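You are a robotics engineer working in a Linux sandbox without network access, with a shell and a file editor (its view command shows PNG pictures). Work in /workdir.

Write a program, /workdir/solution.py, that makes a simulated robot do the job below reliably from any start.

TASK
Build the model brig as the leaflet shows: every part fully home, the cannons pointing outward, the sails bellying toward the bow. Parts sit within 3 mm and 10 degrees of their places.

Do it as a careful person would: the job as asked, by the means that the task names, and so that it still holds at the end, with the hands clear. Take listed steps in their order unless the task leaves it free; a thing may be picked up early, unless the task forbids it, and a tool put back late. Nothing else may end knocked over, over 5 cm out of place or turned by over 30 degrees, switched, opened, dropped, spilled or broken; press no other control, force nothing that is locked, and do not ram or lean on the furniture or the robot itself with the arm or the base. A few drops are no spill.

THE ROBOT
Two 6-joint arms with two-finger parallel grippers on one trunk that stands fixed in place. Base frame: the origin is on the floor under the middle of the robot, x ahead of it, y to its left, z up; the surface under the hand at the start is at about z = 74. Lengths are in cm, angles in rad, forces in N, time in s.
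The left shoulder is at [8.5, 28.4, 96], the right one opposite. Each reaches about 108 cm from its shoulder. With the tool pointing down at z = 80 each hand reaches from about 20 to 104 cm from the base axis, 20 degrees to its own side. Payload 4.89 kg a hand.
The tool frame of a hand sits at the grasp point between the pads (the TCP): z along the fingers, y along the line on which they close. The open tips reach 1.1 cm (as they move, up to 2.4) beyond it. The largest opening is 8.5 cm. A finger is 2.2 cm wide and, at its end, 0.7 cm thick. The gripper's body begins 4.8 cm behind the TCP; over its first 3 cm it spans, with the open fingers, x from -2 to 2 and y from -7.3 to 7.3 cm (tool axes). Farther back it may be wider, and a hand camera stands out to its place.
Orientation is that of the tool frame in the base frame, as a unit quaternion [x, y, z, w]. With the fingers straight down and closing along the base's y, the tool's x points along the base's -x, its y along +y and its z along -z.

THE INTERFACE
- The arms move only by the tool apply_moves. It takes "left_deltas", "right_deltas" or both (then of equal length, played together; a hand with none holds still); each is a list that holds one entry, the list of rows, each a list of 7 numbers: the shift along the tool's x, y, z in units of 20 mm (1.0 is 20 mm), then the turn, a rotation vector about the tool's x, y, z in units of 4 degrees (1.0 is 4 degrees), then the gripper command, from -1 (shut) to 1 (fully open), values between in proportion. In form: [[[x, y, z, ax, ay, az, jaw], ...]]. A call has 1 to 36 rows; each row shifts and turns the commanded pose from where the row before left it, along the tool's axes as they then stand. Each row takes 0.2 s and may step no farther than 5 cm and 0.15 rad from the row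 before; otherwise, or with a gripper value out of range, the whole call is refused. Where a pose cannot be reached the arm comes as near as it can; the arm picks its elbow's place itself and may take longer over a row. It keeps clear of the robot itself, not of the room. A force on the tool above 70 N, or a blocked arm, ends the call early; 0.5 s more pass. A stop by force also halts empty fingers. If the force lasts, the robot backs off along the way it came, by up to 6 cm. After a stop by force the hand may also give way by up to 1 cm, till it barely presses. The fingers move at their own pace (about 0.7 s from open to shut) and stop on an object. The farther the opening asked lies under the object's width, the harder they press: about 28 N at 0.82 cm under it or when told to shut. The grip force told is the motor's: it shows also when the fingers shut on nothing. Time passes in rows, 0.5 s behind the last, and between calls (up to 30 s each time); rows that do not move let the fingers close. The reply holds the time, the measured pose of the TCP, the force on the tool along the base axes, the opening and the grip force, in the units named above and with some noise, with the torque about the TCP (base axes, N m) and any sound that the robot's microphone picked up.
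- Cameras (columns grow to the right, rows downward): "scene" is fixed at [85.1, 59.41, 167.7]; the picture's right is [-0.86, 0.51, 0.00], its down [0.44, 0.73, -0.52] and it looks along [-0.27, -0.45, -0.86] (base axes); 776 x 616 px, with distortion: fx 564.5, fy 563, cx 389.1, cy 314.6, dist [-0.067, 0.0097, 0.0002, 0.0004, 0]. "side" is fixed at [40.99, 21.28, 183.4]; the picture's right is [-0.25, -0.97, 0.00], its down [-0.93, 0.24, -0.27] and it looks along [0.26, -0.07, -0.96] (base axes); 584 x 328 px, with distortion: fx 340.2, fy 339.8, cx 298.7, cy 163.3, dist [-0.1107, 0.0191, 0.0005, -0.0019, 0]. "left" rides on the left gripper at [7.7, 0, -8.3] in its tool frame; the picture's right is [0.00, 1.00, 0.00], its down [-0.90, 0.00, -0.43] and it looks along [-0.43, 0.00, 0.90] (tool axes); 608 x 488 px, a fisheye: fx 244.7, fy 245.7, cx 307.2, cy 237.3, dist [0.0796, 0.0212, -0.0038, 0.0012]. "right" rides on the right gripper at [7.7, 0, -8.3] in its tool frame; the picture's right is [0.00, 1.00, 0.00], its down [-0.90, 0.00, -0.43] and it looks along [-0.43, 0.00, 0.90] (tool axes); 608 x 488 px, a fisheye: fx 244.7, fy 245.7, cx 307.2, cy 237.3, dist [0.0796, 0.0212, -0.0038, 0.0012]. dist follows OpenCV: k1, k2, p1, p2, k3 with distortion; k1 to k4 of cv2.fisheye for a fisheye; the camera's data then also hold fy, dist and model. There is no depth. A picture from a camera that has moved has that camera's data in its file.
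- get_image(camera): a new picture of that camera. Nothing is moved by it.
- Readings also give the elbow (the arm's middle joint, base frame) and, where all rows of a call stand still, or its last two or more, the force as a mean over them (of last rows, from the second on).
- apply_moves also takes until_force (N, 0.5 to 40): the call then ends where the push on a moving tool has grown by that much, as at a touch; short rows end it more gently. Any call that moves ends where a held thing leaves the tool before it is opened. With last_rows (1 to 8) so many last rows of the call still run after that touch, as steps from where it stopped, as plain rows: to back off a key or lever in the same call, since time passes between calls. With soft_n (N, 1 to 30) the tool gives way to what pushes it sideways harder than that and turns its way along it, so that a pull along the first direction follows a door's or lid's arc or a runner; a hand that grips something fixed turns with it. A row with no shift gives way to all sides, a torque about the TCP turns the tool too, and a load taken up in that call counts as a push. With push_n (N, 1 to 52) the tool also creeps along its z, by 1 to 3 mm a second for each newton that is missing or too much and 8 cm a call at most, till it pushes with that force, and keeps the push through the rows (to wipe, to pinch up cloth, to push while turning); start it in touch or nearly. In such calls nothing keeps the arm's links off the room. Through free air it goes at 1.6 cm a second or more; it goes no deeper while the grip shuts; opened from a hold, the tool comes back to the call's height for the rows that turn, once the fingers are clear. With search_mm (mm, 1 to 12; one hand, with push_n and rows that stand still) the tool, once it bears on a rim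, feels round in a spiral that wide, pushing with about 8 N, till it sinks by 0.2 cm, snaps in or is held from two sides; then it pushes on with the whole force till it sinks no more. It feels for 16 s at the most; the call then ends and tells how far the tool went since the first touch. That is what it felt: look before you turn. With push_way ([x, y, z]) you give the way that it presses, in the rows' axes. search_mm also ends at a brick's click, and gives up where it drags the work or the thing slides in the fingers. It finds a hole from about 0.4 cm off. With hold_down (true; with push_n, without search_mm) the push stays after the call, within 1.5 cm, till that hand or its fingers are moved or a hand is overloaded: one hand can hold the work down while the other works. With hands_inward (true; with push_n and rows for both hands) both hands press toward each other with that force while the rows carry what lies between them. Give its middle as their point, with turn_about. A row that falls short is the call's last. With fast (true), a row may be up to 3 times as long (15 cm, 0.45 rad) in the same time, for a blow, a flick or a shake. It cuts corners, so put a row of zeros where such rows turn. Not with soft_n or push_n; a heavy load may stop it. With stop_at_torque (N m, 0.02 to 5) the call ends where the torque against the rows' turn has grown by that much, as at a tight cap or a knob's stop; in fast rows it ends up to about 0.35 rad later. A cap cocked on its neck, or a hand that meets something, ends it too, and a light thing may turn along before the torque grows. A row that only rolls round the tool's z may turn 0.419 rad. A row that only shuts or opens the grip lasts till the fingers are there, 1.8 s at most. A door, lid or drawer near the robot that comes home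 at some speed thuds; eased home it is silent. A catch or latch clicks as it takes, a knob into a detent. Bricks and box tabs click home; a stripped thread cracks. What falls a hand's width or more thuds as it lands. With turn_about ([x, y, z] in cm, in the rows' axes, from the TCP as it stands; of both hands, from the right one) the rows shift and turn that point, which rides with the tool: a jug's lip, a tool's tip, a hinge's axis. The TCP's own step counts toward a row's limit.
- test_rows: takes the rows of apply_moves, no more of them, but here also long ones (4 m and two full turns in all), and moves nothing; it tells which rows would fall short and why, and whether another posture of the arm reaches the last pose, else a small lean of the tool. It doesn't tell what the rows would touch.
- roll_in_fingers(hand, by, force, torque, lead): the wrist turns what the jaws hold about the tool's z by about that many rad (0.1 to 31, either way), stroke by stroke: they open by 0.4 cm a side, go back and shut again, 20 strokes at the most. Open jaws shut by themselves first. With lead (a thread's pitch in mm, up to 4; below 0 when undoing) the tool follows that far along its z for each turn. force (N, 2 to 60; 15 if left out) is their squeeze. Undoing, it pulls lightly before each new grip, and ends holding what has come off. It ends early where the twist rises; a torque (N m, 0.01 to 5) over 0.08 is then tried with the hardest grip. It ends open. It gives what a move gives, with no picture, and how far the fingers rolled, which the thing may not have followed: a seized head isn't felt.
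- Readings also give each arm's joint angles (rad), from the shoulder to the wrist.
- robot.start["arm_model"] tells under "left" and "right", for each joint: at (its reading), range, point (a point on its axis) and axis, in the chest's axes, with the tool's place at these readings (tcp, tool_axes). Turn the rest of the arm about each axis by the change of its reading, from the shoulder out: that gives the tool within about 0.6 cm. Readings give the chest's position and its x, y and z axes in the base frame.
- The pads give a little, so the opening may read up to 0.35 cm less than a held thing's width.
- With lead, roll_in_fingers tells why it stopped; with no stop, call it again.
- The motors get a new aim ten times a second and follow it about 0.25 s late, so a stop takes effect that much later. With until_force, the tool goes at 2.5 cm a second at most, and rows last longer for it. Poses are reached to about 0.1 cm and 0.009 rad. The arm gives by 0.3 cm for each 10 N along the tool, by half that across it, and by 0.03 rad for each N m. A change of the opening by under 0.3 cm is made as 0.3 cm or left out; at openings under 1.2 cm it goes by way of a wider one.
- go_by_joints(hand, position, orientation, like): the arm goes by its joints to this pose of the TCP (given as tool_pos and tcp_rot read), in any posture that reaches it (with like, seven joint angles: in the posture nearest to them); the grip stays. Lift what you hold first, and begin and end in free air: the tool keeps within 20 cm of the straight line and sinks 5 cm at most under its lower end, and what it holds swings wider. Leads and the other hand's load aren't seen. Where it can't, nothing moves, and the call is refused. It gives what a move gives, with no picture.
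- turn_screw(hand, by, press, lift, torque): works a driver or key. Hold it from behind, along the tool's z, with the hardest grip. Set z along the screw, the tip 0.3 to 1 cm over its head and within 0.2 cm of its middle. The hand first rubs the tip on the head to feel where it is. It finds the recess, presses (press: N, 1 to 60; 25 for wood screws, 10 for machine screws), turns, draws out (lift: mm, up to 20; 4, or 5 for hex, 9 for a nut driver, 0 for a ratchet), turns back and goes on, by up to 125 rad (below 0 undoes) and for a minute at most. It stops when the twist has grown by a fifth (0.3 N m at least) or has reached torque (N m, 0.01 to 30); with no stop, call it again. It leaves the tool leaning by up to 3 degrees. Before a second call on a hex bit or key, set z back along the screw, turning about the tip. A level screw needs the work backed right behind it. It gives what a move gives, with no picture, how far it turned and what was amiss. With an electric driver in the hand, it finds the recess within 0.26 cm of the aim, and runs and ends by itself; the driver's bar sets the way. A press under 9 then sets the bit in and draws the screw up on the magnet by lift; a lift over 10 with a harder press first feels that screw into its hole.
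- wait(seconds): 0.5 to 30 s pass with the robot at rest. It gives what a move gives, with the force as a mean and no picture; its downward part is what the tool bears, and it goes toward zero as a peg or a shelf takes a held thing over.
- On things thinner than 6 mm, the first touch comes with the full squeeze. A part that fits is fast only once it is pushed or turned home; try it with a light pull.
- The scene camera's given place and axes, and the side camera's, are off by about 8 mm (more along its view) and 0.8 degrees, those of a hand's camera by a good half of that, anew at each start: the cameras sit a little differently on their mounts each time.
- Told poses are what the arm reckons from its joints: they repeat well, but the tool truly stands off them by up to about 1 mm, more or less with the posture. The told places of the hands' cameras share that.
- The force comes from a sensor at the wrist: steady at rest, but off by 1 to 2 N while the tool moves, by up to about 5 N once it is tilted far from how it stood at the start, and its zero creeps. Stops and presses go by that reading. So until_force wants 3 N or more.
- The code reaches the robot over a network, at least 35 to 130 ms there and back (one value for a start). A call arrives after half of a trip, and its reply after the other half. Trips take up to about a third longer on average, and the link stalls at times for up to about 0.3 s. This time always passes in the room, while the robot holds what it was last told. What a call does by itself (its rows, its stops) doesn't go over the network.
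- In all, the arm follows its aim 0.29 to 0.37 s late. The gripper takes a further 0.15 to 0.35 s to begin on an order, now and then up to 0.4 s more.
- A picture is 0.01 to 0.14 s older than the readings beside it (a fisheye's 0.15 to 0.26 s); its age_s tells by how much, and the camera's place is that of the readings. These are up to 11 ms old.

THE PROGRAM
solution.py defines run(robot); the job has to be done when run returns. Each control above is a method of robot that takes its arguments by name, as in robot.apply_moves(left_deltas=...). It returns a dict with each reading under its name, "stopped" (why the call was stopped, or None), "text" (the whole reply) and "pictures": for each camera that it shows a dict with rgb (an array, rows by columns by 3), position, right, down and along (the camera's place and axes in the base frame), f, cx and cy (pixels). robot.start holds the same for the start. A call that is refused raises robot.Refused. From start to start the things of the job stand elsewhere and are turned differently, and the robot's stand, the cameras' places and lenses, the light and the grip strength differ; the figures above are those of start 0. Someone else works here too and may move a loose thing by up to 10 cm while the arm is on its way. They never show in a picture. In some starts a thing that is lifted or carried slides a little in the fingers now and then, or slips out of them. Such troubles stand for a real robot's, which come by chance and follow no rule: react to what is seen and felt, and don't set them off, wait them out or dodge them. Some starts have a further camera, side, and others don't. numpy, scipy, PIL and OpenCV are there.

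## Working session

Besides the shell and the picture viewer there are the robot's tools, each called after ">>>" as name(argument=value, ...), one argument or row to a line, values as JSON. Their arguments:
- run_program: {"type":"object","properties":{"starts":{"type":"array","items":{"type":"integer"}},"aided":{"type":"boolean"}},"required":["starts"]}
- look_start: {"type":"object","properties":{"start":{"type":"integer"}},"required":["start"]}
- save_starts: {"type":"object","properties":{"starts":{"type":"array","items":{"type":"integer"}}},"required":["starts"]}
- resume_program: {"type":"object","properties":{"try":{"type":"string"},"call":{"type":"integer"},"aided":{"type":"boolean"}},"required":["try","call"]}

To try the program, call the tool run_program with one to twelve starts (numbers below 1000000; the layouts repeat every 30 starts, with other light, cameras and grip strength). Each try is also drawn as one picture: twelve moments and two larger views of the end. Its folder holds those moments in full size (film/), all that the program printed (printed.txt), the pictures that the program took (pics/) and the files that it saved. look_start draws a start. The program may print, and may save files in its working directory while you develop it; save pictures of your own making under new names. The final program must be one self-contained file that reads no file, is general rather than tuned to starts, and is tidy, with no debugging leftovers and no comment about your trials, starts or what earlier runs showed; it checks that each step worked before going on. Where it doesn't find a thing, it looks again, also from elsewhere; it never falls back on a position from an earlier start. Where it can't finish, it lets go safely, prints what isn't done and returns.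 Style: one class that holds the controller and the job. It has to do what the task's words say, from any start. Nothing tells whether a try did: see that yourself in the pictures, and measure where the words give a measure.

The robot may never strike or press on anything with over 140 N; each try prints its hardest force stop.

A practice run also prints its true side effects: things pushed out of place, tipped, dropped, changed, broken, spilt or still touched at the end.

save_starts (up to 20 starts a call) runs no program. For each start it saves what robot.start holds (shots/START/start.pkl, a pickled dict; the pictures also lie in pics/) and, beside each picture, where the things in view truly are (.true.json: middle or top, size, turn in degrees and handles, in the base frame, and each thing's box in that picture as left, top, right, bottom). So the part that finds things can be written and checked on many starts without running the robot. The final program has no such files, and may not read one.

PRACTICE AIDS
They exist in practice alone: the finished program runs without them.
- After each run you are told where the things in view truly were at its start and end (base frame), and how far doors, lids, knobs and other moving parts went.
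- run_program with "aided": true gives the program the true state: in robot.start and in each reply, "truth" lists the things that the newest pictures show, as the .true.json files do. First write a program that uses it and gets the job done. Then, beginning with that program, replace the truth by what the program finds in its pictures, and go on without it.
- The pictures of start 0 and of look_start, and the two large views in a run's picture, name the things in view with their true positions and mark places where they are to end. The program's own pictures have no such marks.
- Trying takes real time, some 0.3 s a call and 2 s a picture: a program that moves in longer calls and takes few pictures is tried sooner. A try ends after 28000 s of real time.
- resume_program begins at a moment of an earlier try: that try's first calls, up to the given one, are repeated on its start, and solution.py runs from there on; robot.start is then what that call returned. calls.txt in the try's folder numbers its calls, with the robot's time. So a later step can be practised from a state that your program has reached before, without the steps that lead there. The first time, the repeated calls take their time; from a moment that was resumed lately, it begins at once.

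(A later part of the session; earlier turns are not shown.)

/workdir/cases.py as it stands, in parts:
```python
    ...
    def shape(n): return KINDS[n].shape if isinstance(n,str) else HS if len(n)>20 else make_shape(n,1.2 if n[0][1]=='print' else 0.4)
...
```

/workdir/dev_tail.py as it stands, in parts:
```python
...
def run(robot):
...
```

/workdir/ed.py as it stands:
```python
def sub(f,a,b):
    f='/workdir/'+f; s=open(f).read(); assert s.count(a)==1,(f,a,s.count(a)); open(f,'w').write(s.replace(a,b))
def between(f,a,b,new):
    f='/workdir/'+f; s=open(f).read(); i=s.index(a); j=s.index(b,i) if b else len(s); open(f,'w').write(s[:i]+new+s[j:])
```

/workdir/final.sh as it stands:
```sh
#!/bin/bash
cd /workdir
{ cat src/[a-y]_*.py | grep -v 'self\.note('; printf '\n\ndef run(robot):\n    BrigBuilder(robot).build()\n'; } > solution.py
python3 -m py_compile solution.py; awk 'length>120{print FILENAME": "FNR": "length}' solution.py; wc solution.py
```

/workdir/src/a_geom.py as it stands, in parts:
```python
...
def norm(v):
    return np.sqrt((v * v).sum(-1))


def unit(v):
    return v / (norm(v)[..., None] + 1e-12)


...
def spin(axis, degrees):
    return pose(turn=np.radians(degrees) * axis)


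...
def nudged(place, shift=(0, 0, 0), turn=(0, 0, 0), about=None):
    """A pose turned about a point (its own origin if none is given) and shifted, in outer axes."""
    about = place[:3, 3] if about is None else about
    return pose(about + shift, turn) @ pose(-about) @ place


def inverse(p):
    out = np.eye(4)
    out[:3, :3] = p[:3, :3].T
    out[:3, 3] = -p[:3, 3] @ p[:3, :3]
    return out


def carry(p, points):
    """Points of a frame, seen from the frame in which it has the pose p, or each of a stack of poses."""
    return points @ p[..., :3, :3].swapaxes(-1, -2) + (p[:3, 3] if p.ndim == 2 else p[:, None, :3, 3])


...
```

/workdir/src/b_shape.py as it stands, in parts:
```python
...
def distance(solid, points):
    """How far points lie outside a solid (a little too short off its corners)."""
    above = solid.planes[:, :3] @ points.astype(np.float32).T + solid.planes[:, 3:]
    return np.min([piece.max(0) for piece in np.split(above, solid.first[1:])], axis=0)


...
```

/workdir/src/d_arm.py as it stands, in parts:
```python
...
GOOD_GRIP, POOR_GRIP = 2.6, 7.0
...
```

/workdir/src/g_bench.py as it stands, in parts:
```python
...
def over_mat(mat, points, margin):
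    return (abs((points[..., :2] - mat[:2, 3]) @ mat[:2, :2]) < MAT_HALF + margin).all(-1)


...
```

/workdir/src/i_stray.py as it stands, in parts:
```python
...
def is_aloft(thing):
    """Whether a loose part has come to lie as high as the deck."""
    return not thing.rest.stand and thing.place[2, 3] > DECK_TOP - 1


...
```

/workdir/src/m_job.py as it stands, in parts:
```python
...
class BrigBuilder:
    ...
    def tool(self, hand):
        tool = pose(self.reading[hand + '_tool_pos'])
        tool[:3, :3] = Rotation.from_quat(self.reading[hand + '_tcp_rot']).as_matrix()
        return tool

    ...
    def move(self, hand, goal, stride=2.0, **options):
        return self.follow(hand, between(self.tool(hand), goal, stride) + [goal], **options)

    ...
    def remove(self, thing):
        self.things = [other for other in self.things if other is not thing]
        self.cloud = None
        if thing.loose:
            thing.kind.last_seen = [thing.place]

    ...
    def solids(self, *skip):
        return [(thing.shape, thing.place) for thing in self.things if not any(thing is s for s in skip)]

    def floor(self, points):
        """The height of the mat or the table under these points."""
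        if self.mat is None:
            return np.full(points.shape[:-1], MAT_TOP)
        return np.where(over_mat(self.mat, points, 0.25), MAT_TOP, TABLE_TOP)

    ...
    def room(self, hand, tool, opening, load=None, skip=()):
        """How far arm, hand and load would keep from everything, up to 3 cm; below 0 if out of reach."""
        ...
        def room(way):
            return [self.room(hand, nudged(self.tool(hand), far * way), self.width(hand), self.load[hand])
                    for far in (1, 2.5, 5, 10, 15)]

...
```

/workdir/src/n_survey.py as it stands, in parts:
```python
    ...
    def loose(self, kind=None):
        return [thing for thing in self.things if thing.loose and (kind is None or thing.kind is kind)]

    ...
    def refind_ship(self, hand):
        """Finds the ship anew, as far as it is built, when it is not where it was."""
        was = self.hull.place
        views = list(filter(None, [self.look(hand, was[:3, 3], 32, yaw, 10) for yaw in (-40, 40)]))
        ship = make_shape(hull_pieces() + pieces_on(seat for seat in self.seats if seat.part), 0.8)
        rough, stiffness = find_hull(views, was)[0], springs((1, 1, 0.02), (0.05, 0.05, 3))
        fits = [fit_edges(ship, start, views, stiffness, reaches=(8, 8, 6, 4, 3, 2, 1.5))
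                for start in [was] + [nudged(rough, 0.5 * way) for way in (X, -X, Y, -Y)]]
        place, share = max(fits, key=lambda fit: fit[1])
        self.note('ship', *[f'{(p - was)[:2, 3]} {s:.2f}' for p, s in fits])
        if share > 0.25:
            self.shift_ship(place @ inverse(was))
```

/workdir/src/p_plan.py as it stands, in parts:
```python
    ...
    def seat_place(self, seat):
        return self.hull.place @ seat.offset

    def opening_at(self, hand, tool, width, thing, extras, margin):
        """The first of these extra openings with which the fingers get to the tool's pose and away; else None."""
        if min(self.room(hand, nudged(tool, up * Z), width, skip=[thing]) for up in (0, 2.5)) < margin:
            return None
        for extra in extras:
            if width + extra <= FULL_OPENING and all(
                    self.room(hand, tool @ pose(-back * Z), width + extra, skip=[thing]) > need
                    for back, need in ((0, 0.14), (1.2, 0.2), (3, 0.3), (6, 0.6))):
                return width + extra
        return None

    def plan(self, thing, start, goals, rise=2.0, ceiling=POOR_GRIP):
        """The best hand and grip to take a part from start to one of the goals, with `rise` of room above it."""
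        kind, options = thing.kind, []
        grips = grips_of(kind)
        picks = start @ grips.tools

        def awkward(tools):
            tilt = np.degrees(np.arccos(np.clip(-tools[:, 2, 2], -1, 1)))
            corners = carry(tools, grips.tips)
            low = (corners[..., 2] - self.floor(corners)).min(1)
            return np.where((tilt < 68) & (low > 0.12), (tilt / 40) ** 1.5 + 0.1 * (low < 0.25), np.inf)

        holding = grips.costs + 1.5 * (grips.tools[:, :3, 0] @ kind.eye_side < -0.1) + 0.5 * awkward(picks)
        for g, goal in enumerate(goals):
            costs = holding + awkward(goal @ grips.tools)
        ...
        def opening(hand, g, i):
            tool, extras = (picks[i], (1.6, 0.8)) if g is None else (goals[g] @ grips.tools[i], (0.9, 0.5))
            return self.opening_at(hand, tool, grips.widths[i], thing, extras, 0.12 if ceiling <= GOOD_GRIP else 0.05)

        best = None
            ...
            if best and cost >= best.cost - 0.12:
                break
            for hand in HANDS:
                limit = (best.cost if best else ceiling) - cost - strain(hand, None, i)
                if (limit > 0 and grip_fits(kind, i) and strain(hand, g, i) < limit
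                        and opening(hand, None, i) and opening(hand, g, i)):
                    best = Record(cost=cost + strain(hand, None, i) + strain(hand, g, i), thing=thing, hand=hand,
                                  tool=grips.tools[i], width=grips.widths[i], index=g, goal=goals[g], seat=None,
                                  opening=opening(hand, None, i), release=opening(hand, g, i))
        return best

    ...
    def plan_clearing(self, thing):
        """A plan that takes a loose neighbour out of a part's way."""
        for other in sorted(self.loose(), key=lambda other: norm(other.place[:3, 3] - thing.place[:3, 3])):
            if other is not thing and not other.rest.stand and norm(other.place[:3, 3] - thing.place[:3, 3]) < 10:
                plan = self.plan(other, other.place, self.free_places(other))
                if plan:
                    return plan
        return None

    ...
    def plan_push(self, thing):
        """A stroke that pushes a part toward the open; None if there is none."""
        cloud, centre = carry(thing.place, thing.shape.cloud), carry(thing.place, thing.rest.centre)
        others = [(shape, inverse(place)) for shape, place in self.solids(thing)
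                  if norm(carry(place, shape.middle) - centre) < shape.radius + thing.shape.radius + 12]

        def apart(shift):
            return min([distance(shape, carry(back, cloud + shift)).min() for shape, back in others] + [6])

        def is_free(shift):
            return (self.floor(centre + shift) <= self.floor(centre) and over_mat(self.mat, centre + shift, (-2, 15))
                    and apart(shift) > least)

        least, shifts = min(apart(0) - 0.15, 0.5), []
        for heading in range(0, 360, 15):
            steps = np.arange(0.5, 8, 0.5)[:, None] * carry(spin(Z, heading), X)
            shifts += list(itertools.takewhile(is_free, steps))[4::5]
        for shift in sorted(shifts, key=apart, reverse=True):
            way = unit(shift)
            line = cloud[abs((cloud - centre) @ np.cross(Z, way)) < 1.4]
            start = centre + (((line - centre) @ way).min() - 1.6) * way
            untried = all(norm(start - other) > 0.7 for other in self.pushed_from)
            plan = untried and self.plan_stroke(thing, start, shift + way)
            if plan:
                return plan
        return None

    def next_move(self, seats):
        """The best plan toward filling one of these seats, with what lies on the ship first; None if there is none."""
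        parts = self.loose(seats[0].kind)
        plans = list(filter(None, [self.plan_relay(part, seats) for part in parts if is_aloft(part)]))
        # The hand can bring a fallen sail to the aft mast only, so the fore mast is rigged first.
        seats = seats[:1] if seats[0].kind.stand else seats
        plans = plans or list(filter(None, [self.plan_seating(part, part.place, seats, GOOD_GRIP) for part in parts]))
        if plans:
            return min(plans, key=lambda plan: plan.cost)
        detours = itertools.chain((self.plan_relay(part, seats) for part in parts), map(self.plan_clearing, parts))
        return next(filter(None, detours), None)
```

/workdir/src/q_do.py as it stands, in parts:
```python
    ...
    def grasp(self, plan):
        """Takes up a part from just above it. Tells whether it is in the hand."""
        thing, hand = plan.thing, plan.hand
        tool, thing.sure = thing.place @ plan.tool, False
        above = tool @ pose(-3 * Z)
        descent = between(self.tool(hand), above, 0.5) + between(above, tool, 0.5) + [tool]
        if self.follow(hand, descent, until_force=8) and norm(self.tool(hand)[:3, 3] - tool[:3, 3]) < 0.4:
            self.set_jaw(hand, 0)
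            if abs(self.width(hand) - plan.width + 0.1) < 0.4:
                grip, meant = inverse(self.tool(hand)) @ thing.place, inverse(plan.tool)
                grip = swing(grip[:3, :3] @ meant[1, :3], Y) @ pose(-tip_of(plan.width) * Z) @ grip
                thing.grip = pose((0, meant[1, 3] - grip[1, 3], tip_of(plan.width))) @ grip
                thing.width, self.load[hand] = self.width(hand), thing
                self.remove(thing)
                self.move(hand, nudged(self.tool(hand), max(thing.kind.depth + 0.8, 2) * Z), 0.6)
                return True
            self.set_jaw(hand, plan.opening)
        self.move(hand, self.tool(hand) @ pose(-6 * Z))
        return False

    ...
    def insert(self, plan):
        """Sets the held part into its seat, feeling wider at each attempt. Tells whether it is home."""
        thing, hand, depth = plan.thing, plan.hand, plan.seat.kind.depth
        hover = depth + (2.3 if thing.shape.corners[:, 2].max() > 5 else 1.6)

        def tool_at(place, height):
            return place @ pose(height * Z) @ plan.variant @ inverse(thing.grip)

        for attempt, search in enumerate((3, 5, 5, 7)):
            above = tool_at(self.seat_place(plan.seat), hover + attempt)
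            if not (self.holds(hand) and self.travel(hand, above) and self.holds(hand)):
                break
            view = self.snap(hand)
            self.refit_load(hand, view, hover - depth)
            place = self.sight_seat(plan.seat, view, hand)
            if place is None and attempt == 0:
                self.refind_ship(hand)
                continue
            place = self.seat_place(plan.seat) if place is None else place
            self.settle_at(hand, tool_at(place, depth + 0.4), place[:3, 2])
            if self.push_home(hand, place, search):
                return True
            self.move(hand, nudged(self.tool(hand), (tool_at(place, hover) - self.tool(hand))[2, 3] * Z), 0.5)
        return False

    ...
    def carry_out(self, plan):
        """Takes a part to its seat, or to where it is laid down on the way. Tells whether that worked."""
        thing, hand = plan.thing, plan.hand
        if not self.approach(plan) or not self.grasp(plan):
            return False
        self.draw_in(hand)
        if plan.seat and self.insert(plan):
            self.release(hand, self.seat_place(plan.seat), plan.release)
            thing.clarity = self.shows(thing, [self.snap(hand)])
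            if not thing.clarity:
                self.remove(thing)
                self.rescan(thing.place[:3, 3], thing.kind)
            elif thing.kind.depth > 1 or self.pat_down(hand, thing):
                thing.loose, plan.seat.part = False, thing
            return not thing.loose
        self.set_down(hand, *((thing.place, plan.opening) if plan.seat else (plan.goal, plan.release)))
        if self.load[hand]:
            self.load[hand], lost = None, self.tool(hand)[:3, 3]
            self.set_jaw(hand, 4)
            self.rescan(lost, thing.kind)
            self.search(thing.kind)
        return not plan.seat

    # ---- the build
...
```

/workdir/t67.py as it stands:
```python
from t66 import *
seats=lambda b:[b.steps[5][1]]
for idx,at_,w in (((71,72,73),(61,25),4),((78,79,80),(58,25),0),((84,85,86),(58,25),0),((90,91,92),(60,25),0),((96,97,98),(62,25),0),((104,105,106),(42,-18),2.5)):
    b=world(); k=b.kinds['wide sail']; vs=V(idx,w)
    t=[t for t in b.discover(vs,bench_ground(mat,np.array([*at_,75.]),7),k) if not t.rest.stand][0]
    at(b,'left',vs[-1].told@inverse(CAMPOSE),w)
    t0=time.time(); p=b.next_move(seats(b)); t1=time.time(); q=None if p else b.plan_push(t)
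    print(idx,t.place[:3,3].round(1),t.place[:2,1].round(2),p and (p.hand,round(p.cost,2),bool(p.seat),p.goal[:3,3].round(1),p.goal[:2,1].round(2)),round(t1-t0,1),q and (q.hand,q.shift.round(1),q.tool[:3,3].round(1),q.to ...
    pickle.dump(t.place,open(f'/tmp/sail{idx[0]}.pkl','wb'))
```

```bash
cd /workdir && sed -i 's/springs((1, 1, 0.02), (0.05, 0.05, 3))/springs((1, 1, 0.002), (0.002, 0.002, 3))/' src/n_survey.py && for r in runs/032_* runs/031_* runs/029_*; do echo -n "$r: "; grep "^support" $r/log.txt | tr -d '[]' | awk '{printf "%.2f/%.2f ", $2, sqrt($3*$3+$4*$4)}'; echo; done; python3 t70.py | grep start
```

```text
runs/032_start1035: 0.49/0.14 0.60/0.04 0.67/0.10 0.63/0.11 0.66/0.11 0.68/0.15 0.59/0.09 0.63/0.06 0.62/0.04 0.57/0.02 0.63/0.02 0.48/0.19 
runs/032_start1036: 0.48/0.10 0.50/0.09 0.62/0.03 0.62/0.02 0.64/0.08 0.68/0.08 0.64/0.07 0.48/0.10 
runs/032_start1037: 0.50/0.04 0.46/0.01 0.49/0.11 0.56/0.03 0.65/0.02 0.65/0.07 0.48/0.14 0.57/0.08 
runs/032_start1038: 0.59/0.19 0.66/0.17 0.57/0.10 0.60/0.07 0.70/0.24 0.69/0.19 0.67/0.11 0.55/0.19 
runs/032_start1039: 0.52/0.13 0.54/0.06 0.61/0.13 0.54/0.05 0.68/0.16 0.68/0.09 0.54/0.21 0.57/0.16 
runs/032_start1040: 0.51/0.02 0.54/0.02 0.60/0.09 0.62/0.01 0.69/0.10 0.66/0.03 0.62/0.06 0.47/0.23 
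runs/032_start1041: 0.45/0.00 0.50/0.02 0.52/0.02 0.63/0.05 0.62/0.09 0.61/0.02 0.46/0.15 0.51/0.05 
runs/032_start1042: 0.52/0.11 0.52/0.06 0.55/0.06 0.60/0.08 0.68/0.14 0.68/0.10 0.53/0.11 0.54/0.09 
runs/032_start1043: 0.51/0.05 0.51/0.02 0.48/0.04 0.53/0.03 0.63/0.04 0.65/0.01 0.55/0.04 0.59/0.04 
runs/032_start1044: 0.45/0.05 0.45/0.04 0.64/0.07 0.37/0.15 0.62/0.07 0.59/0.04 0.66/0.03 0.65/0.05 
runs/032_start1046: 0.52/0.09 0.53/0.09 0.54/0.08 0.47/0.07 0.71/0.05 0.70/0.03 0.44/0.25 0.40/0.19 
runs/032_start1047: 0.50/0.06 0.47/0.06 0.64/0.02 0.61/0.06 0.72/0.08 0.68/0.10 0.60/0.04 0.53/0.20 
runs/031_start1026: 0.55/0.10 0.51/0.10 0.61/0.06 0.58/0.07 0.65/0.07 0.64/0.14 0.52/0.16 0.49/0.25 
runs/031_start1030: 0.57/0.04 0.60/0.02 0.53/0.04 0.58/0.07 0.74/0.03 0.74/0.03 0.53/0.21 0.59/0.04 
runs/031_start1033: 0.47/0.06 0.50/0.07 0.64/0.08 0.66/0.08 0.67/0.03 0.67/0.06 0.55/0.18 0.56/0.05 
runs/031_start1034: 0.53/0.05 0.55/0.07 0.60/0.12 0.63/0.04 0.71/0.01 0.66/0.04 0.52/0.14 0.52/0.25 
runs/031_start1045: 0.50/0.06 0.54/0.04 0.66/0.11 0.60/0.09 0.72/0.06 0.71/0.09 0.58/0.25 0.68/0.08 
runs/031_start1048: 0.52/0.15 0.60/0.07 0.65/0.12 0.66/0.03 0.71/0.11 0.71/0.16 0.59/0.09 0.48/0.18 
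runs/031_start125: 0.56/0.08 0.58/0.12 0.57/0.08 0.52/0.07 0.68/0.06 0.77/0.15 0.55/0.18 0.61/0.08 
runs/031_start129: 0.52/0.06 0.57/0.09 0.58/0.04 0.59/0.08 0.73/0.07 0.74/0.05 0.45/0.24 0.60/0.08 
runs/029_start1015: 0.53/0.04 0.56/0.15 0.52/0.10 0.56/0.12 0.69/0.06 0.70/0.15 0.46/0.17 0.57/0.08 
runs/029_start1016: 0.54/0.10 0.55/0.10 0.60/0.01 0.57/0.09 0.68/0.09 0.69/0.08 0.52/0.18 0.47/0.22 
runs/029_start1017: 0.58/0.14 0.61/0.13 0.69/0.08 0.64/0.20 0.72/0.09 0.71/0.12 0.66/0.08 0.52/0.14 
runs/029_start1018: 0.47/0.10 0.55/0.06 0.51/0.04 0.41/0.09 0.61/0.01 0.63/0.16 0.56/0.04 0.43/0.16 
runs/029_start1019: 0.51/0.04 0.53/0.02 0.64/0.06 0.65/0.08 0.69/0.04 0.68/0.05 0.55/0.06 0.54/0.20 
runs/029_start1020: 0.49/0.06 0.55/0.03 0.61/0.05 0.65/0.15 0.72/0.11 0.70/0.09 0.55/0.06 0.56/0.21 
runs/029_start1021: 0.61/0.07 0.59/0.07 0.64/0.02 0.63/0.01 0.71/0.11 0.69/0.07 0.54/0.18 0.51/0.14 
runs/029_start1022: 0.50/0.16 0.53/0.11 0.64/0.13 0.60/0.04 0.71/0.18 0.67/0.13 0.49/0.19 0.50/0.19 
runs/029_start1023: 0.55/0.05 0.53/0.04 0.47/0.07 0.63/0.03 0.63/0.10 0.68/0.05 0.58/0.05 0.46/0.16 
runs/029_start1024: 0.51/0.12 0.56/0.11 0.61/0.09 0.56/0.14 0.71/0.09 0.71/0.13 0.50/0.16 0.55/0.16 
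038_start145 [-0.47  0.01  0.  ] [ 0.   -0.    1.93] 4.5
038_start145 [-0.47  0.01 -0.03] [ 0.   -0.    1.92] 4.3
032_start1035 [ 0.13  0.02 -0.03] [0.   0.   0.04] 8.3
032_start1035 [ 0.12  0.03 -0.03] [0.   0.   0.04] 8.4
032_start1036 [-0.01 -0.01 -0.03] [-0.    0.    0.13] 8.6
032_start1036 [-0.02 -0.01 -0.03] [-0.    0.    0.12] 8.3
032_start1039 [ 0.09 -0.03 -0.05] [-0.01  0.    0.27] 8.4
032_start1039 [ 0.09 -0.03 -0.05] [-0.01  0.    0.27] 8.4
032_start1042 [ 0.   -0.06 -0.02] [-0.01  0.    0.13] 8.5
032_start1042 [ 0.   -0.06 -0.02] [-0.01  0.    0.12] 8.4
032_start1043 [ 0.03  0.02 -0.03] [-0.01  0.    0.29] 8.7
032_start1043 [ 0.03  0.02 -0.03] [-0.01  0.    0.29] 8.3
032_start1046 [ 0.03 -0.06 -0.03] [-0.01 -0.    0.17] 9.4
032_start1046 [ 0.03 -0.06 -0.03] [-0.01 -0.    0.16] 9.6
```

```bash
cd /workdir && python3 - <<'E'
from ed import *
sub('src/q_do.py',"""            if place is None and attempt == 0:
""","""            if attempt == 0 and (place is None or norm((place - self.seat_place(plan.seat))[:3, 3]) > 0.35):
""")
sub('src/q_do.py',"        return not plan.seat\n","        return not plan.seat and norm((thing.place - plan.goal)[:3, 3]) < 3\n")
sub('src/q_do.py',"""                self.remove(thing)
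                self.move(hand, nudged(self.tool(hand), max(""","""                self.remove(thing)
                if plan.pull.any():
                    self.move(hand, nudged(self.tool(hand), plan.pull + 0.2 * Z), 0.5, until_force=8)
                self.move(hand, nudged(self.tool(hand), max(""")
sub('src/p_plan.py','''    def opening_at(self, hand, tool, width, thing, extras, margin):
        """The first of these extra openings with which the fingers get to the tool's pose and away; else None."""
        if min(self.room(hand, nudged(tool, up * Z), width, skip=[thing]) for up in (0, 2.5)) < margin:
            return None
''','''    def clearance(self, thing, shift):
        """How far a part, shifted so, would keep from the other things, up to 6 cm."""
        cloud, middle = (carry(thing.place, points) + shift for points in (thing.shape.cloud, thing.shape.middle))
        return min([6] + [distance(shape, carry(inverse(place), cloud)).min() for shape, place in self.solids(thing)
                          if norm(carry(place, shape.middle) - middle) < shape.radius + thing.shape.radius + 6])

    def slides(self, thing):
        """For each heading, the shifts by which a part can slide along the bench unhindered."""
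        centre, least = carry(thing.place, thing.rest.centre), min(self.clearance(thing, 0) - 0.15, 0.5)

        def is_free(shift):
            return (self.floor(centre + shift) <= self.floor(centre) and over_mat(self.mat, centre + shift, (-2, 15))
                    and self.clearance(thing, shift) > least)

        return [list(itertools.takewhile(is_free, np.arange(0.5, 8, 0.5)[:, None] * carry(spin(Z, heading), X)))
                for heading in range(0, 360, 15)]

    def way_out(self, thing):
        """The least slide after which a part can rise without catching on anything; None if there is none."""
        def can_rise(shift, margin=0.5):
            return all(self.clearance(thing, shift + up * Z) > margin for up in np.arange(1, 9, 0.5))

        if thing.rest.stand or is_aloft(thing) or can_rise(0, min(self.clearance(thing, 0) - 0.15, 0.15)):
            return np.zeros(3)
        return next(filter(can_rise, sorted(itertools.chain(*self.slides(thing)), key=norm)), None)

    def opening_at(self, hand, tool, width, thing, extras, margin, pull):
        """The first of these extra openings with which the fingers get to the tool's pose and away; else None."""
        shifts = [0 * Z, pull + 2.5 * Z] + [pull / 2, pull] * int(pull.any())
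        if any(self.room(hand, nudged(tool, shift), width, skip=[thing]) < margin for shift in shifts):
            return None
''')
sub('src/p_plan.py','''        kind, options = thing.kind, []
        grips''','''        kind, options = thing.kind, []
        pull = thing.pull if start is thing.place else np.zeros(3)
        if pull is None:
            return None
        grips''')
sub('src/p_plan.py','''            return self.opening_at(hand, tool, grips.widths[i], thing, extras, 0.12 if ceiling <= GOOD_GRIP else 0.05)
''','''            margin = 0.12 if ceiling <= GOOD_GRIP else 0.05
            return self.opening_at(hand, tool, grips.widths[i], thing, extras, margin, pull * (g is None))
''')
sub('src/p_plan.py',"release=opening(hand, g, i))","release=opening(hand, g, i), pull=pull)")
between('src/p_plan.py','        others = [(shape, inverse(place))','            way = unit(shift)','''        shifts = [shift for run in self.slides(thing) for shift in run[4::5]]
        for shift in sorted(shifts, key=lambda shift: -self.clearance(thing, shift)):
''')
sub('src/p_plan.py','''                plan = self.plan(other, other.place''','''                other.pull = self.way_out(other)
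                plan = self.plan(other, other.place''')
sub('src/p_plan.py','''        parts = self.loose(seats[0].kind)
''','''        parts = self.loose(seats[0].kind)
        for part in parts:
            part.pull = self.way_out(part)
''')
E
./final.sh; sed -i 's/p.goal\[:2,1\].round(2))/p.goal[:2,1].round(2)),t.pull/' t67.py; python3 t67.py; python3 mkres.py; sed -n '/^def is_aloft/,$p' src/i_stray.py
```

```text
  1993  13063 104434 solution.py
(71, 72, 73) [62.1 21.4 76.4] [ 0.95 -0.32] None [0. 3. 0.] 5.4 ('left', array([3.5, 0. , 0. ]), array([53.5, 22.8, 77.8]), array([-0.  , -0.42, -0.91])) 2.9
(78, 79, 80) [61.1 21.8 76.5] [ 0.75 -0.66] None [ 6.279 -1.682  0.   ] 5.4 ('left', array([ 3. , -1.7,  0. ]), array([53.8, 26.5, 77.5]), array([ 0.,  0., -1.])) 1.2
(84, 85, 86) [60.1 22.4 76.5] [ 0.78 -0.62] None [ 7.244 -1.941  0.   ] 5.9 ('left', array([-3.5,  0. ,  0. ]), array([69.5, 22.7, 77.5]), array([ 0.,  0., -1.])) 3.0
(90, 91, 92) [61.1 21.8 76.4] [ 0.98 -0.2 ] None [0.647 2.415 0.   ] 5.1 ('left', array([6., 0., 0.]), array([52.5, 23.3, 77.8]), array([-0.  , -0.42, -0.91])) 1.6
(96, 97, 98) [61.4 22.6 76.4] [ 0.98 -0.2 ] None [0. 0. 0.] 5.0 ('left', array([6., 0., 0.]), array([53.5, 23.7, 77.8]), array([-0.3 , -0.3 , -0.91])) 0.8
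(104, 105, 106) [ 42.2 -19.3  76.5] [ 0.69 -0.73] ('right', np.float64(0.37), False, array([ 42.5, -18.5,  76.4]), array([-1.  ,  0.02])) [0. 0. 0.] 1.4 None 0.0
def is_aloft(thing):
    """Whether a loose part has come to lie as high as the deck."""
    return not thing.rest.stand and thing.place[2, 3] > DECK_TOP - 1


def find_stray(kind, views, ground, others):
    """Looks for a part that may lie anyhow: on the deck, or propped up by something. None if none shows."""
    things = stray_candidates(kind, views, ground, others)
    best = max(things, key=lambda thing: thing.merit)
    return best if best.share > 0.37 and best.score > 2 else None
```

>>> resume_program(
  try="034_start145",
  call=295,
)

```text
start 145: the program ran to its end; ended at 840 s after 63 calls; force stops 0; side effects: none; picture: runs/039_start145/film.png
truly, at the start (base frame, cm): ship cannon middle [43.4, 41.6, 76.1], turned 53.0 degrees; ship cannon middle [37.0, -8.6, 75.3], turned 0.0 degrees; ship cannon middle [45.6, 3.2, 76.1], turned 164.0 degrees; ship cannon middle [50.3, 0.9, 76.1], turned 0.0 degrees; deck house middle [48.2, -11.7, 76.7], turned -101.0 degrees; ship boat middle [47.4, 11.4, 76.0], turned 99.0 degrees; ship helm middle [41.8, -5.0, 76.8], turned -136.0 degrees; thick mast middle [66.0, -32.0, 80.9], turned -90.0 degrees; wide sail middle [63.0, 36.2, 78.9], turned -90.0 degrees; topmast middle [52.8, -30.0, 79.5], turned -8.0 degrees; narrow sail middle [47.0, 36.2, 79.1], turned -90.0 degrees; pennant middle [41.0, -34.7, 76.8], turned -52.0 degrees; thick mast middle [66.0, -39.0, 80.9], turned -90.0 degrees; wide sail middle [63.0, 28.7, 78.9], turned -90.0 degrees; topmast middle [59.6, -37.2, 79.5], turned -81.0 degrees; narrow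 sail middle [47.0, 28.7, 79.1], turned -90.0 degrees
truly, at the end (base frame, cm): ship cannon middle [56.3, -4.0, 82.9], turned -90.0 degrees; ship cannon middle [63.7, 4.5, 82.9], turned 90.0 degrees; ship cannon middle [63.7, -4.0, 82.9], turned 90.0 degrees; ship cannon middle [56.3, 4.5, 82.9], turned -89.0 degrees; deck house middle [60.0, 13.3, 83.5], turned -90.0 degrees; ship boat middle [60.0, 0.2, 82.8], turned 90.0 degrees; ship helm middle [60.0, 18.4, 83.6], turned -90.0 degrees; thick mast middle [60.0, -8.5, 86.1], turned 180.0 degrees; wide sail middle [60.0, -9.3, 88.0], turned -90.0 degrees; topmast middle [52.8, -30.0, 79.5], turned -8.0 degrees; narrow sail middle [47.0, 36.2, 79.1], turned -90.0 degrees; pennant middle [41.0, -34.7, 76.8], turned -52.0 degrees; thick mast middle [60.0, 8.3, 86.1], turned -90.0 degrees; wide sail middle [60.0, 7.5, 88.0], turned -90.0 degrees; topmast middle [59.6, -37.2, 79.5], turned -81.0 degrees; narrow sail middle [47.0, 28.7, 79.1], turned -90.0 degrees
Not fitted: topmast, topmast, narrow sail, narrow sail, pennant, pennant
```

```bash
cd /workdir && ls && cat det.sh final.sh mk.sh && cat dev_head.py && wc -l src/*
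```

```text
__pycache__
c145.pkl
cam.py
cases.py
col.npy
col1.py
col2.py
col3.py
deckfit.pkl
deckfit.py
deckfit2.py
det.sh
dev_head.py
dev_tail.py
devbase.py
devlib.py
dims.py
drops.py
ed.py
endview.py
exp_tail.py
fin.py
final.sh
h1.txt
h2.txt
lastpics.py
lib.py
meas.py
meas2.py
mk.sh
mkres.py
mont.py
o.png
o1.png
old
pics
rect.py
runs
shots
sl.sh
solution.py
src
start0
sumlog.py
t1.py
t10.py
t11.py
t12.py
t13.py
t14.py
t15.py
t16.py
t17.py
t18.py
t19.py
t2.py
t20.py
t21.py
t22.py
t23.py
t24.py
t25.py
t26.py
t27.py
t28.py
t29.py
t3.py
t30.py
t31.py
t32.py
t33.py
t34.py
t35.py
t36.py
t37.py
t38.py
t39.py
t4.py
t40.py
t41.py
t42.py
t43.py
t44.py
t45.py
t46.py
t47.py
t48.py
t49.py
t5.py
t50.py
t51.py
t52.py
t53.py
t54.py
t55.py
t56.py
t57.py
t58.py
t59.py
t6.py
t60.py
t61.py
t62.py
t63.py
t64.py
t65.py
t66.py
t67.py
t68.py
t69.py
t7.py
t70.py
t8.py
t9.py
v
cd /workdir; R=$(ls -d runs/01[2-9]_* runs/02*_* 2>/dev/null | grep -v "015_\|016_\|013_start33" | xargs -n1 basename | while read r; do [ -f runs/$r/shots.pkl ] && echo $r; done | awk -F_ '!s[$2]++')
A=$(echo "$R" | awk 'NR%2'); B=$(echo "$R" | awk 'NR%2==0'); python3 t8.py $A > h1.txt 2>&1 & python3 t8.py $B > h2.txt 2>&1; wait; cat h1.txt h2.txt | cut -c1-200
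#!/bin/bash
cd /workdir
{ cat src/[a-y]_*.py | grep -v 'self\.note('; printf '\n\ndef run(robot):\n    BrigBuilder(robot).build()\n'; } > solution.py
python3 -m py_compile solution.py; awk 'length>120{print FILENAME": "FNR": "length}' solution.py; wc solution.py
#!/bin/bash
cd /workdir; cat src/a_*.py dev_head.py src/[b-y]_*.py dev_tail.py > solution.py; python3 -m py_compile solution.py
    77 src/a_geom.py
   141 src/b_shape.py
   163 src/c_kit.py
   117 src/d_arm.py
    59 src/e_view.py
   111 src/f_edges.py
    88 src/g_bench.py
   290 src/h_parts.py
    80 src/i_stray.py
   208 src/m_job.py
   191 src/n_survey.py
   175 src/p_plan.py
   303 src/q_do.py
  2003 total
```

```bash
cd /workdir && diff -r old/src14 src | head -500
```

```text
diff -r old/src14/c_kit.py src/c_kit.py
111c111,112
<         post = [(lathe([(0, 0.6), (5.22, 0.6)], sides=10), 'tan')]
---
>         bore = collar - 0.84
>         post = [(lathe([(0, 0.6), (5.22, 0.6)], sides=10), 'tan'), (box(bore, bore, 5.22, 7.03), 'tan')]
155a157,161
> 
> 
> def pieces_on(seats):
>     """The pieces of the parts that go into these seats, in the hull's frame."""
>     return [(carry(seat.offset, corners), paint) for seat in seats for corners, paint in seat.kind.shape.pieces]
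diff -r old/src14/d_arm.py src/d_arm.py
38c38
<     None if the pose is out of reach or brings the wrist too near the trunk.
---
>     None if the pose is out of reach or brings the wrist too near the trunk or the other, parked arm.
57c57,58
<     if any(x < 22 and z < 89.5 for x, _, z in (bend, wrist - 10 * link, wrist)):
---
>     joints = [bend, wrist - 10 * link, wrist]
>     if any(x < 22 and z < 89.5 or np.hypot(x - 15, y - 31 * side) < 16 for x, y, z in joints):
62c63
<     return Record(joints=np.array([elbow, bend, wrist - 10 * link, wrist]), roll=roll, spare=81.7 - span)
---
>     return Record(joints=np.array([elbow] + joints), roll=roll, spare=81.7 - span)
diff -r old/src14/m_job.py src/m_job.py
21a22
>         self.pushed_from = []
diff -r old/src14/n_survey.py src/n_survey.py
164c164
<     def sight_deck(self, view, at, others, reaches=(6, 3, 2, 1.5)):
---
>     def sight_deck(self, view, at, others):
167c167
<         for reach in reaches:
---
>         for reach in (6, 3, 2, 1.5):
180,187c180,190
<         """Finds the hull anew when it is not where it was."""
<         middle = self.hull.place[:3, 3]
<         views = list(filter(None, [self.look(hand, middle, 32, yaw, 10) for yaw in (-40, 40)]))
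<         place, match = find_hull(views, self.hull.place)
<         if match > 0.4:
<             self.shift_ship(place @ inverse(self.hull.place))
<             for view in views:
<                 self.sight_deck(view, place[:3, 3], self.solids(self.hull), (8, 6, 4, 3, 2.5))
---
>         """Finds the ship anew, as far as it is built, when it is not where it was."""
>         was = self.hull.place
>         views = list(filter(None, [self.look(hand, was[:3, 3], 32, yaw, 10) for yaw in (-40, 40)]))
>         ship = make_shape(hull_pieces() + pieces_on(seat for seat in self.seats if seat.part), 0.8)
>         rough, stiffness = find_hull(views, was)[0], springs((1, 1, 0.002), (0.002, 0.002, 3))
>         fits = [fit_edges(ship, start, views, stiffness, reaches=(8, 8, 6, 4, 3, 2, 1.5))
>                 for start in [was] + [nudged(rough, 0.5 * way) for way in (X, -X, Y, -Y)]]
>         place, share = max(fits, key=lambda fit: fit[1])
>         self.note('ship', *[f'{(p - was)[:2, 3]} {s:.2f}' for p, s in fits])
>         if share > 0.25:
>             self.shift_ship(place @ inverse(was))
diff -r old/src14/p_plan.py src/p_plan.py
6c6,32
<     def opening_at(self, hand, tool, width, thing, extras, margin):
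---
>     def clearance(self, thing, shift):
>         """How far a part, shifted so, would keep from the other things, up to 6 cm."""
>         cloud, middle = (carry(thing.place, points) + shift for points in (thing.shape.cloud, thing.shape.middle))
>         return min([6] + [distance(shape, carry(inverse(place), cloud)).min() for shape, place in self.solids(thing)
>                           if norm(carry(place, shape.middle) - middle) < shape.radius + thing.shape.radius + 6])
> 
>     def slides(self, thing):
>         """For each heading, the shifts by which a part can slide along the bench unhindered."""
>         centre, least = carry(thing.place, thing.rest.centre), min(self.clearance(thing, 0) - 0.15, 0.5)
> 
>         def is_free(shift):
>             return (self.floor(centre + shift) <= self.floor(centre) and over_mat(self.mat, centre + shift, (-2, 15))
>                     and self.clearance(thing, shift) > least)
> 
>         return [list(itertools.takewhile(is_free, np.arange(0.5, 8, 0.5)[:, None] * carry(spin(Z, heading), X)))
>                 for heading in range(0, 360, 15)]
> 
>     def way_out(self, thing):
>         """The least slide after which a part can rise without catching on anything; None if there is none."""
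>         def can_rise(shift, margin=0.5):
>             return all(self.clearance(thing, shift + up * Z) > margin for up in np.arange(1, 9, 0.5))
> 
>         if thing.rest.stand or is_aloft(thing) or can_rise(0, min(self.clearance(thing, 0) - 0.15, 0.15)):
>             return np.zeros(3)
>         return next(filter(can_rise, sorted(itertools.chain(*self.slides(thing)), key=norm)), None)
> 
>     def opening_at(self, hand, tool, width, thing, extras, margin, pull):
8c34,35
<         if min(self.room(hand, nudged(tool, up * Z), width, skip=[thing]) for up in (0, 2.5)) < margin:
---
>         shifts = [0 * Z, pull + 2.5 * Z] + [pull / 2, pull] * int(pull.any())
>         if any(self.room(hand, nudged(tool, shift), width, skip=[thing]) < margin for shift in shifts):
19a47,49
>         pull = thing.pull if start is thing.place else np.zeros(3)
>         if pull is None:
>             return None
42c72
<             return np.inf if spare < 1.2 else 1 / spare + 0.02 * abs(postures[0].roll) + 0.6 * failures
---
>             return np.inf if spare < 1.2 else 1 / spare + 0.02 * abs(postures[0].roll) + 0.6 * failures ** 1.6
47c77,78
<             return self.opening_at(hand, tool, grips.widths[i], thing, extras, 0.12 if ceiling <= GOOD_GRIP else 0.05)
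---
>             margin = 0.12 if ceiling <= GOOD_GRIP else 0.05
>             return self.opening_at(hand, tool, grips.widths[i], thing, extras, margin, pull * (g is None))
59c90
<                                   opening=opening(hand, None, i), release=opening(hand, g, i))
---
>                                   opening=opening(hand, None, i), release=opening(hand, g, i), pull=pull)
97a129
>                 other.pull = self.way_out(other)
113c145
<                     return Record(hand=hand, tool=tool, shift=shift)
---
>                     return Record(hand=hand, tool=tool, start=start, shift=shift)
119,127c151,152
<         others, level = KDTree(self.obstacles([thing])[:, :2]), self.floor(centre)
< 
<         def apart(shift):
<             return others.query((cloud + shift)[:, :2], distance_upper_bound=8)[0].min(initial=8)
< 
<         shifts = [carry(spin(Z, heading), far * X) for far in (5, 2.5) for heading in range(0, 360, 15)]
<         shifts = [shift for shift in shifts if min(apart(0.3 * shift), apart(shift)) >= min(apart(0), 2)
<                   and self.floor(centre + shift) <= level and over_mat(self.mat, centre + shift, (-2, 15))]
<         for shift in sorted(shifts, key=lambda shift: -apart(shift)):
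---
>         shifts = [shift for run in self.slides(thing) for shift in run[4::5]]
>         for shift in sorted(shifts, key=lambda shift: -self.clearance(thing, shift)):
130c155,157
<             plan = self.plan_stroke(thing, centre + (((line - centre) @ way).min() - 1.6) * way, shift + way)
---
>             start = centre + (((line - centre) @ way).min() - 1.6) * way
>             untried = all(norm(start - other) > 0.7 for other in self.pushed_from)
>             plan = untried and self.plan_stroke(thing, start, shift + way)
137a165,166
>         for part in parts:
>             part.pull = self.way_out(part)
diff -r old/src14/q_do.py src/q_do.py
37a38,39
>                 if plan.pull.any():
>                     self.move(hand, nudged(self.tool(hand), plan.pull + 0.2 * Z), 0.5, until_force=8)
90,92c92
<         rig = make_shape([(carry(other.offset, corners), paint)
<                           for other in seat.under for corners, paint in other.kind.shape.pieces], 0.3)
<         fits = []
---
>         rig, fits = make_shape(pieces_on(seat.under), 0.3), []
154c154
<             if place is None and attempt == 0:
---
>             if attempt == 0 and (place is None or norm((place - self.seat_place(plan.seat))[:3, 3]) > 0.35):
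191a192
>         self.pushed_from.append(plan.start)
246c247
<         return not plan.seat
---
>         return not plan.seat and norm((thing.place - plan.goal)[:3, 3]) < 3
253c254
<         for _ in range(9 + 4 * len(seats)):
---
>         for _ in range(14 + 4 * len(seats)):
268a270,271
>             elif kind.failed:
>                 kind.failed = []
```

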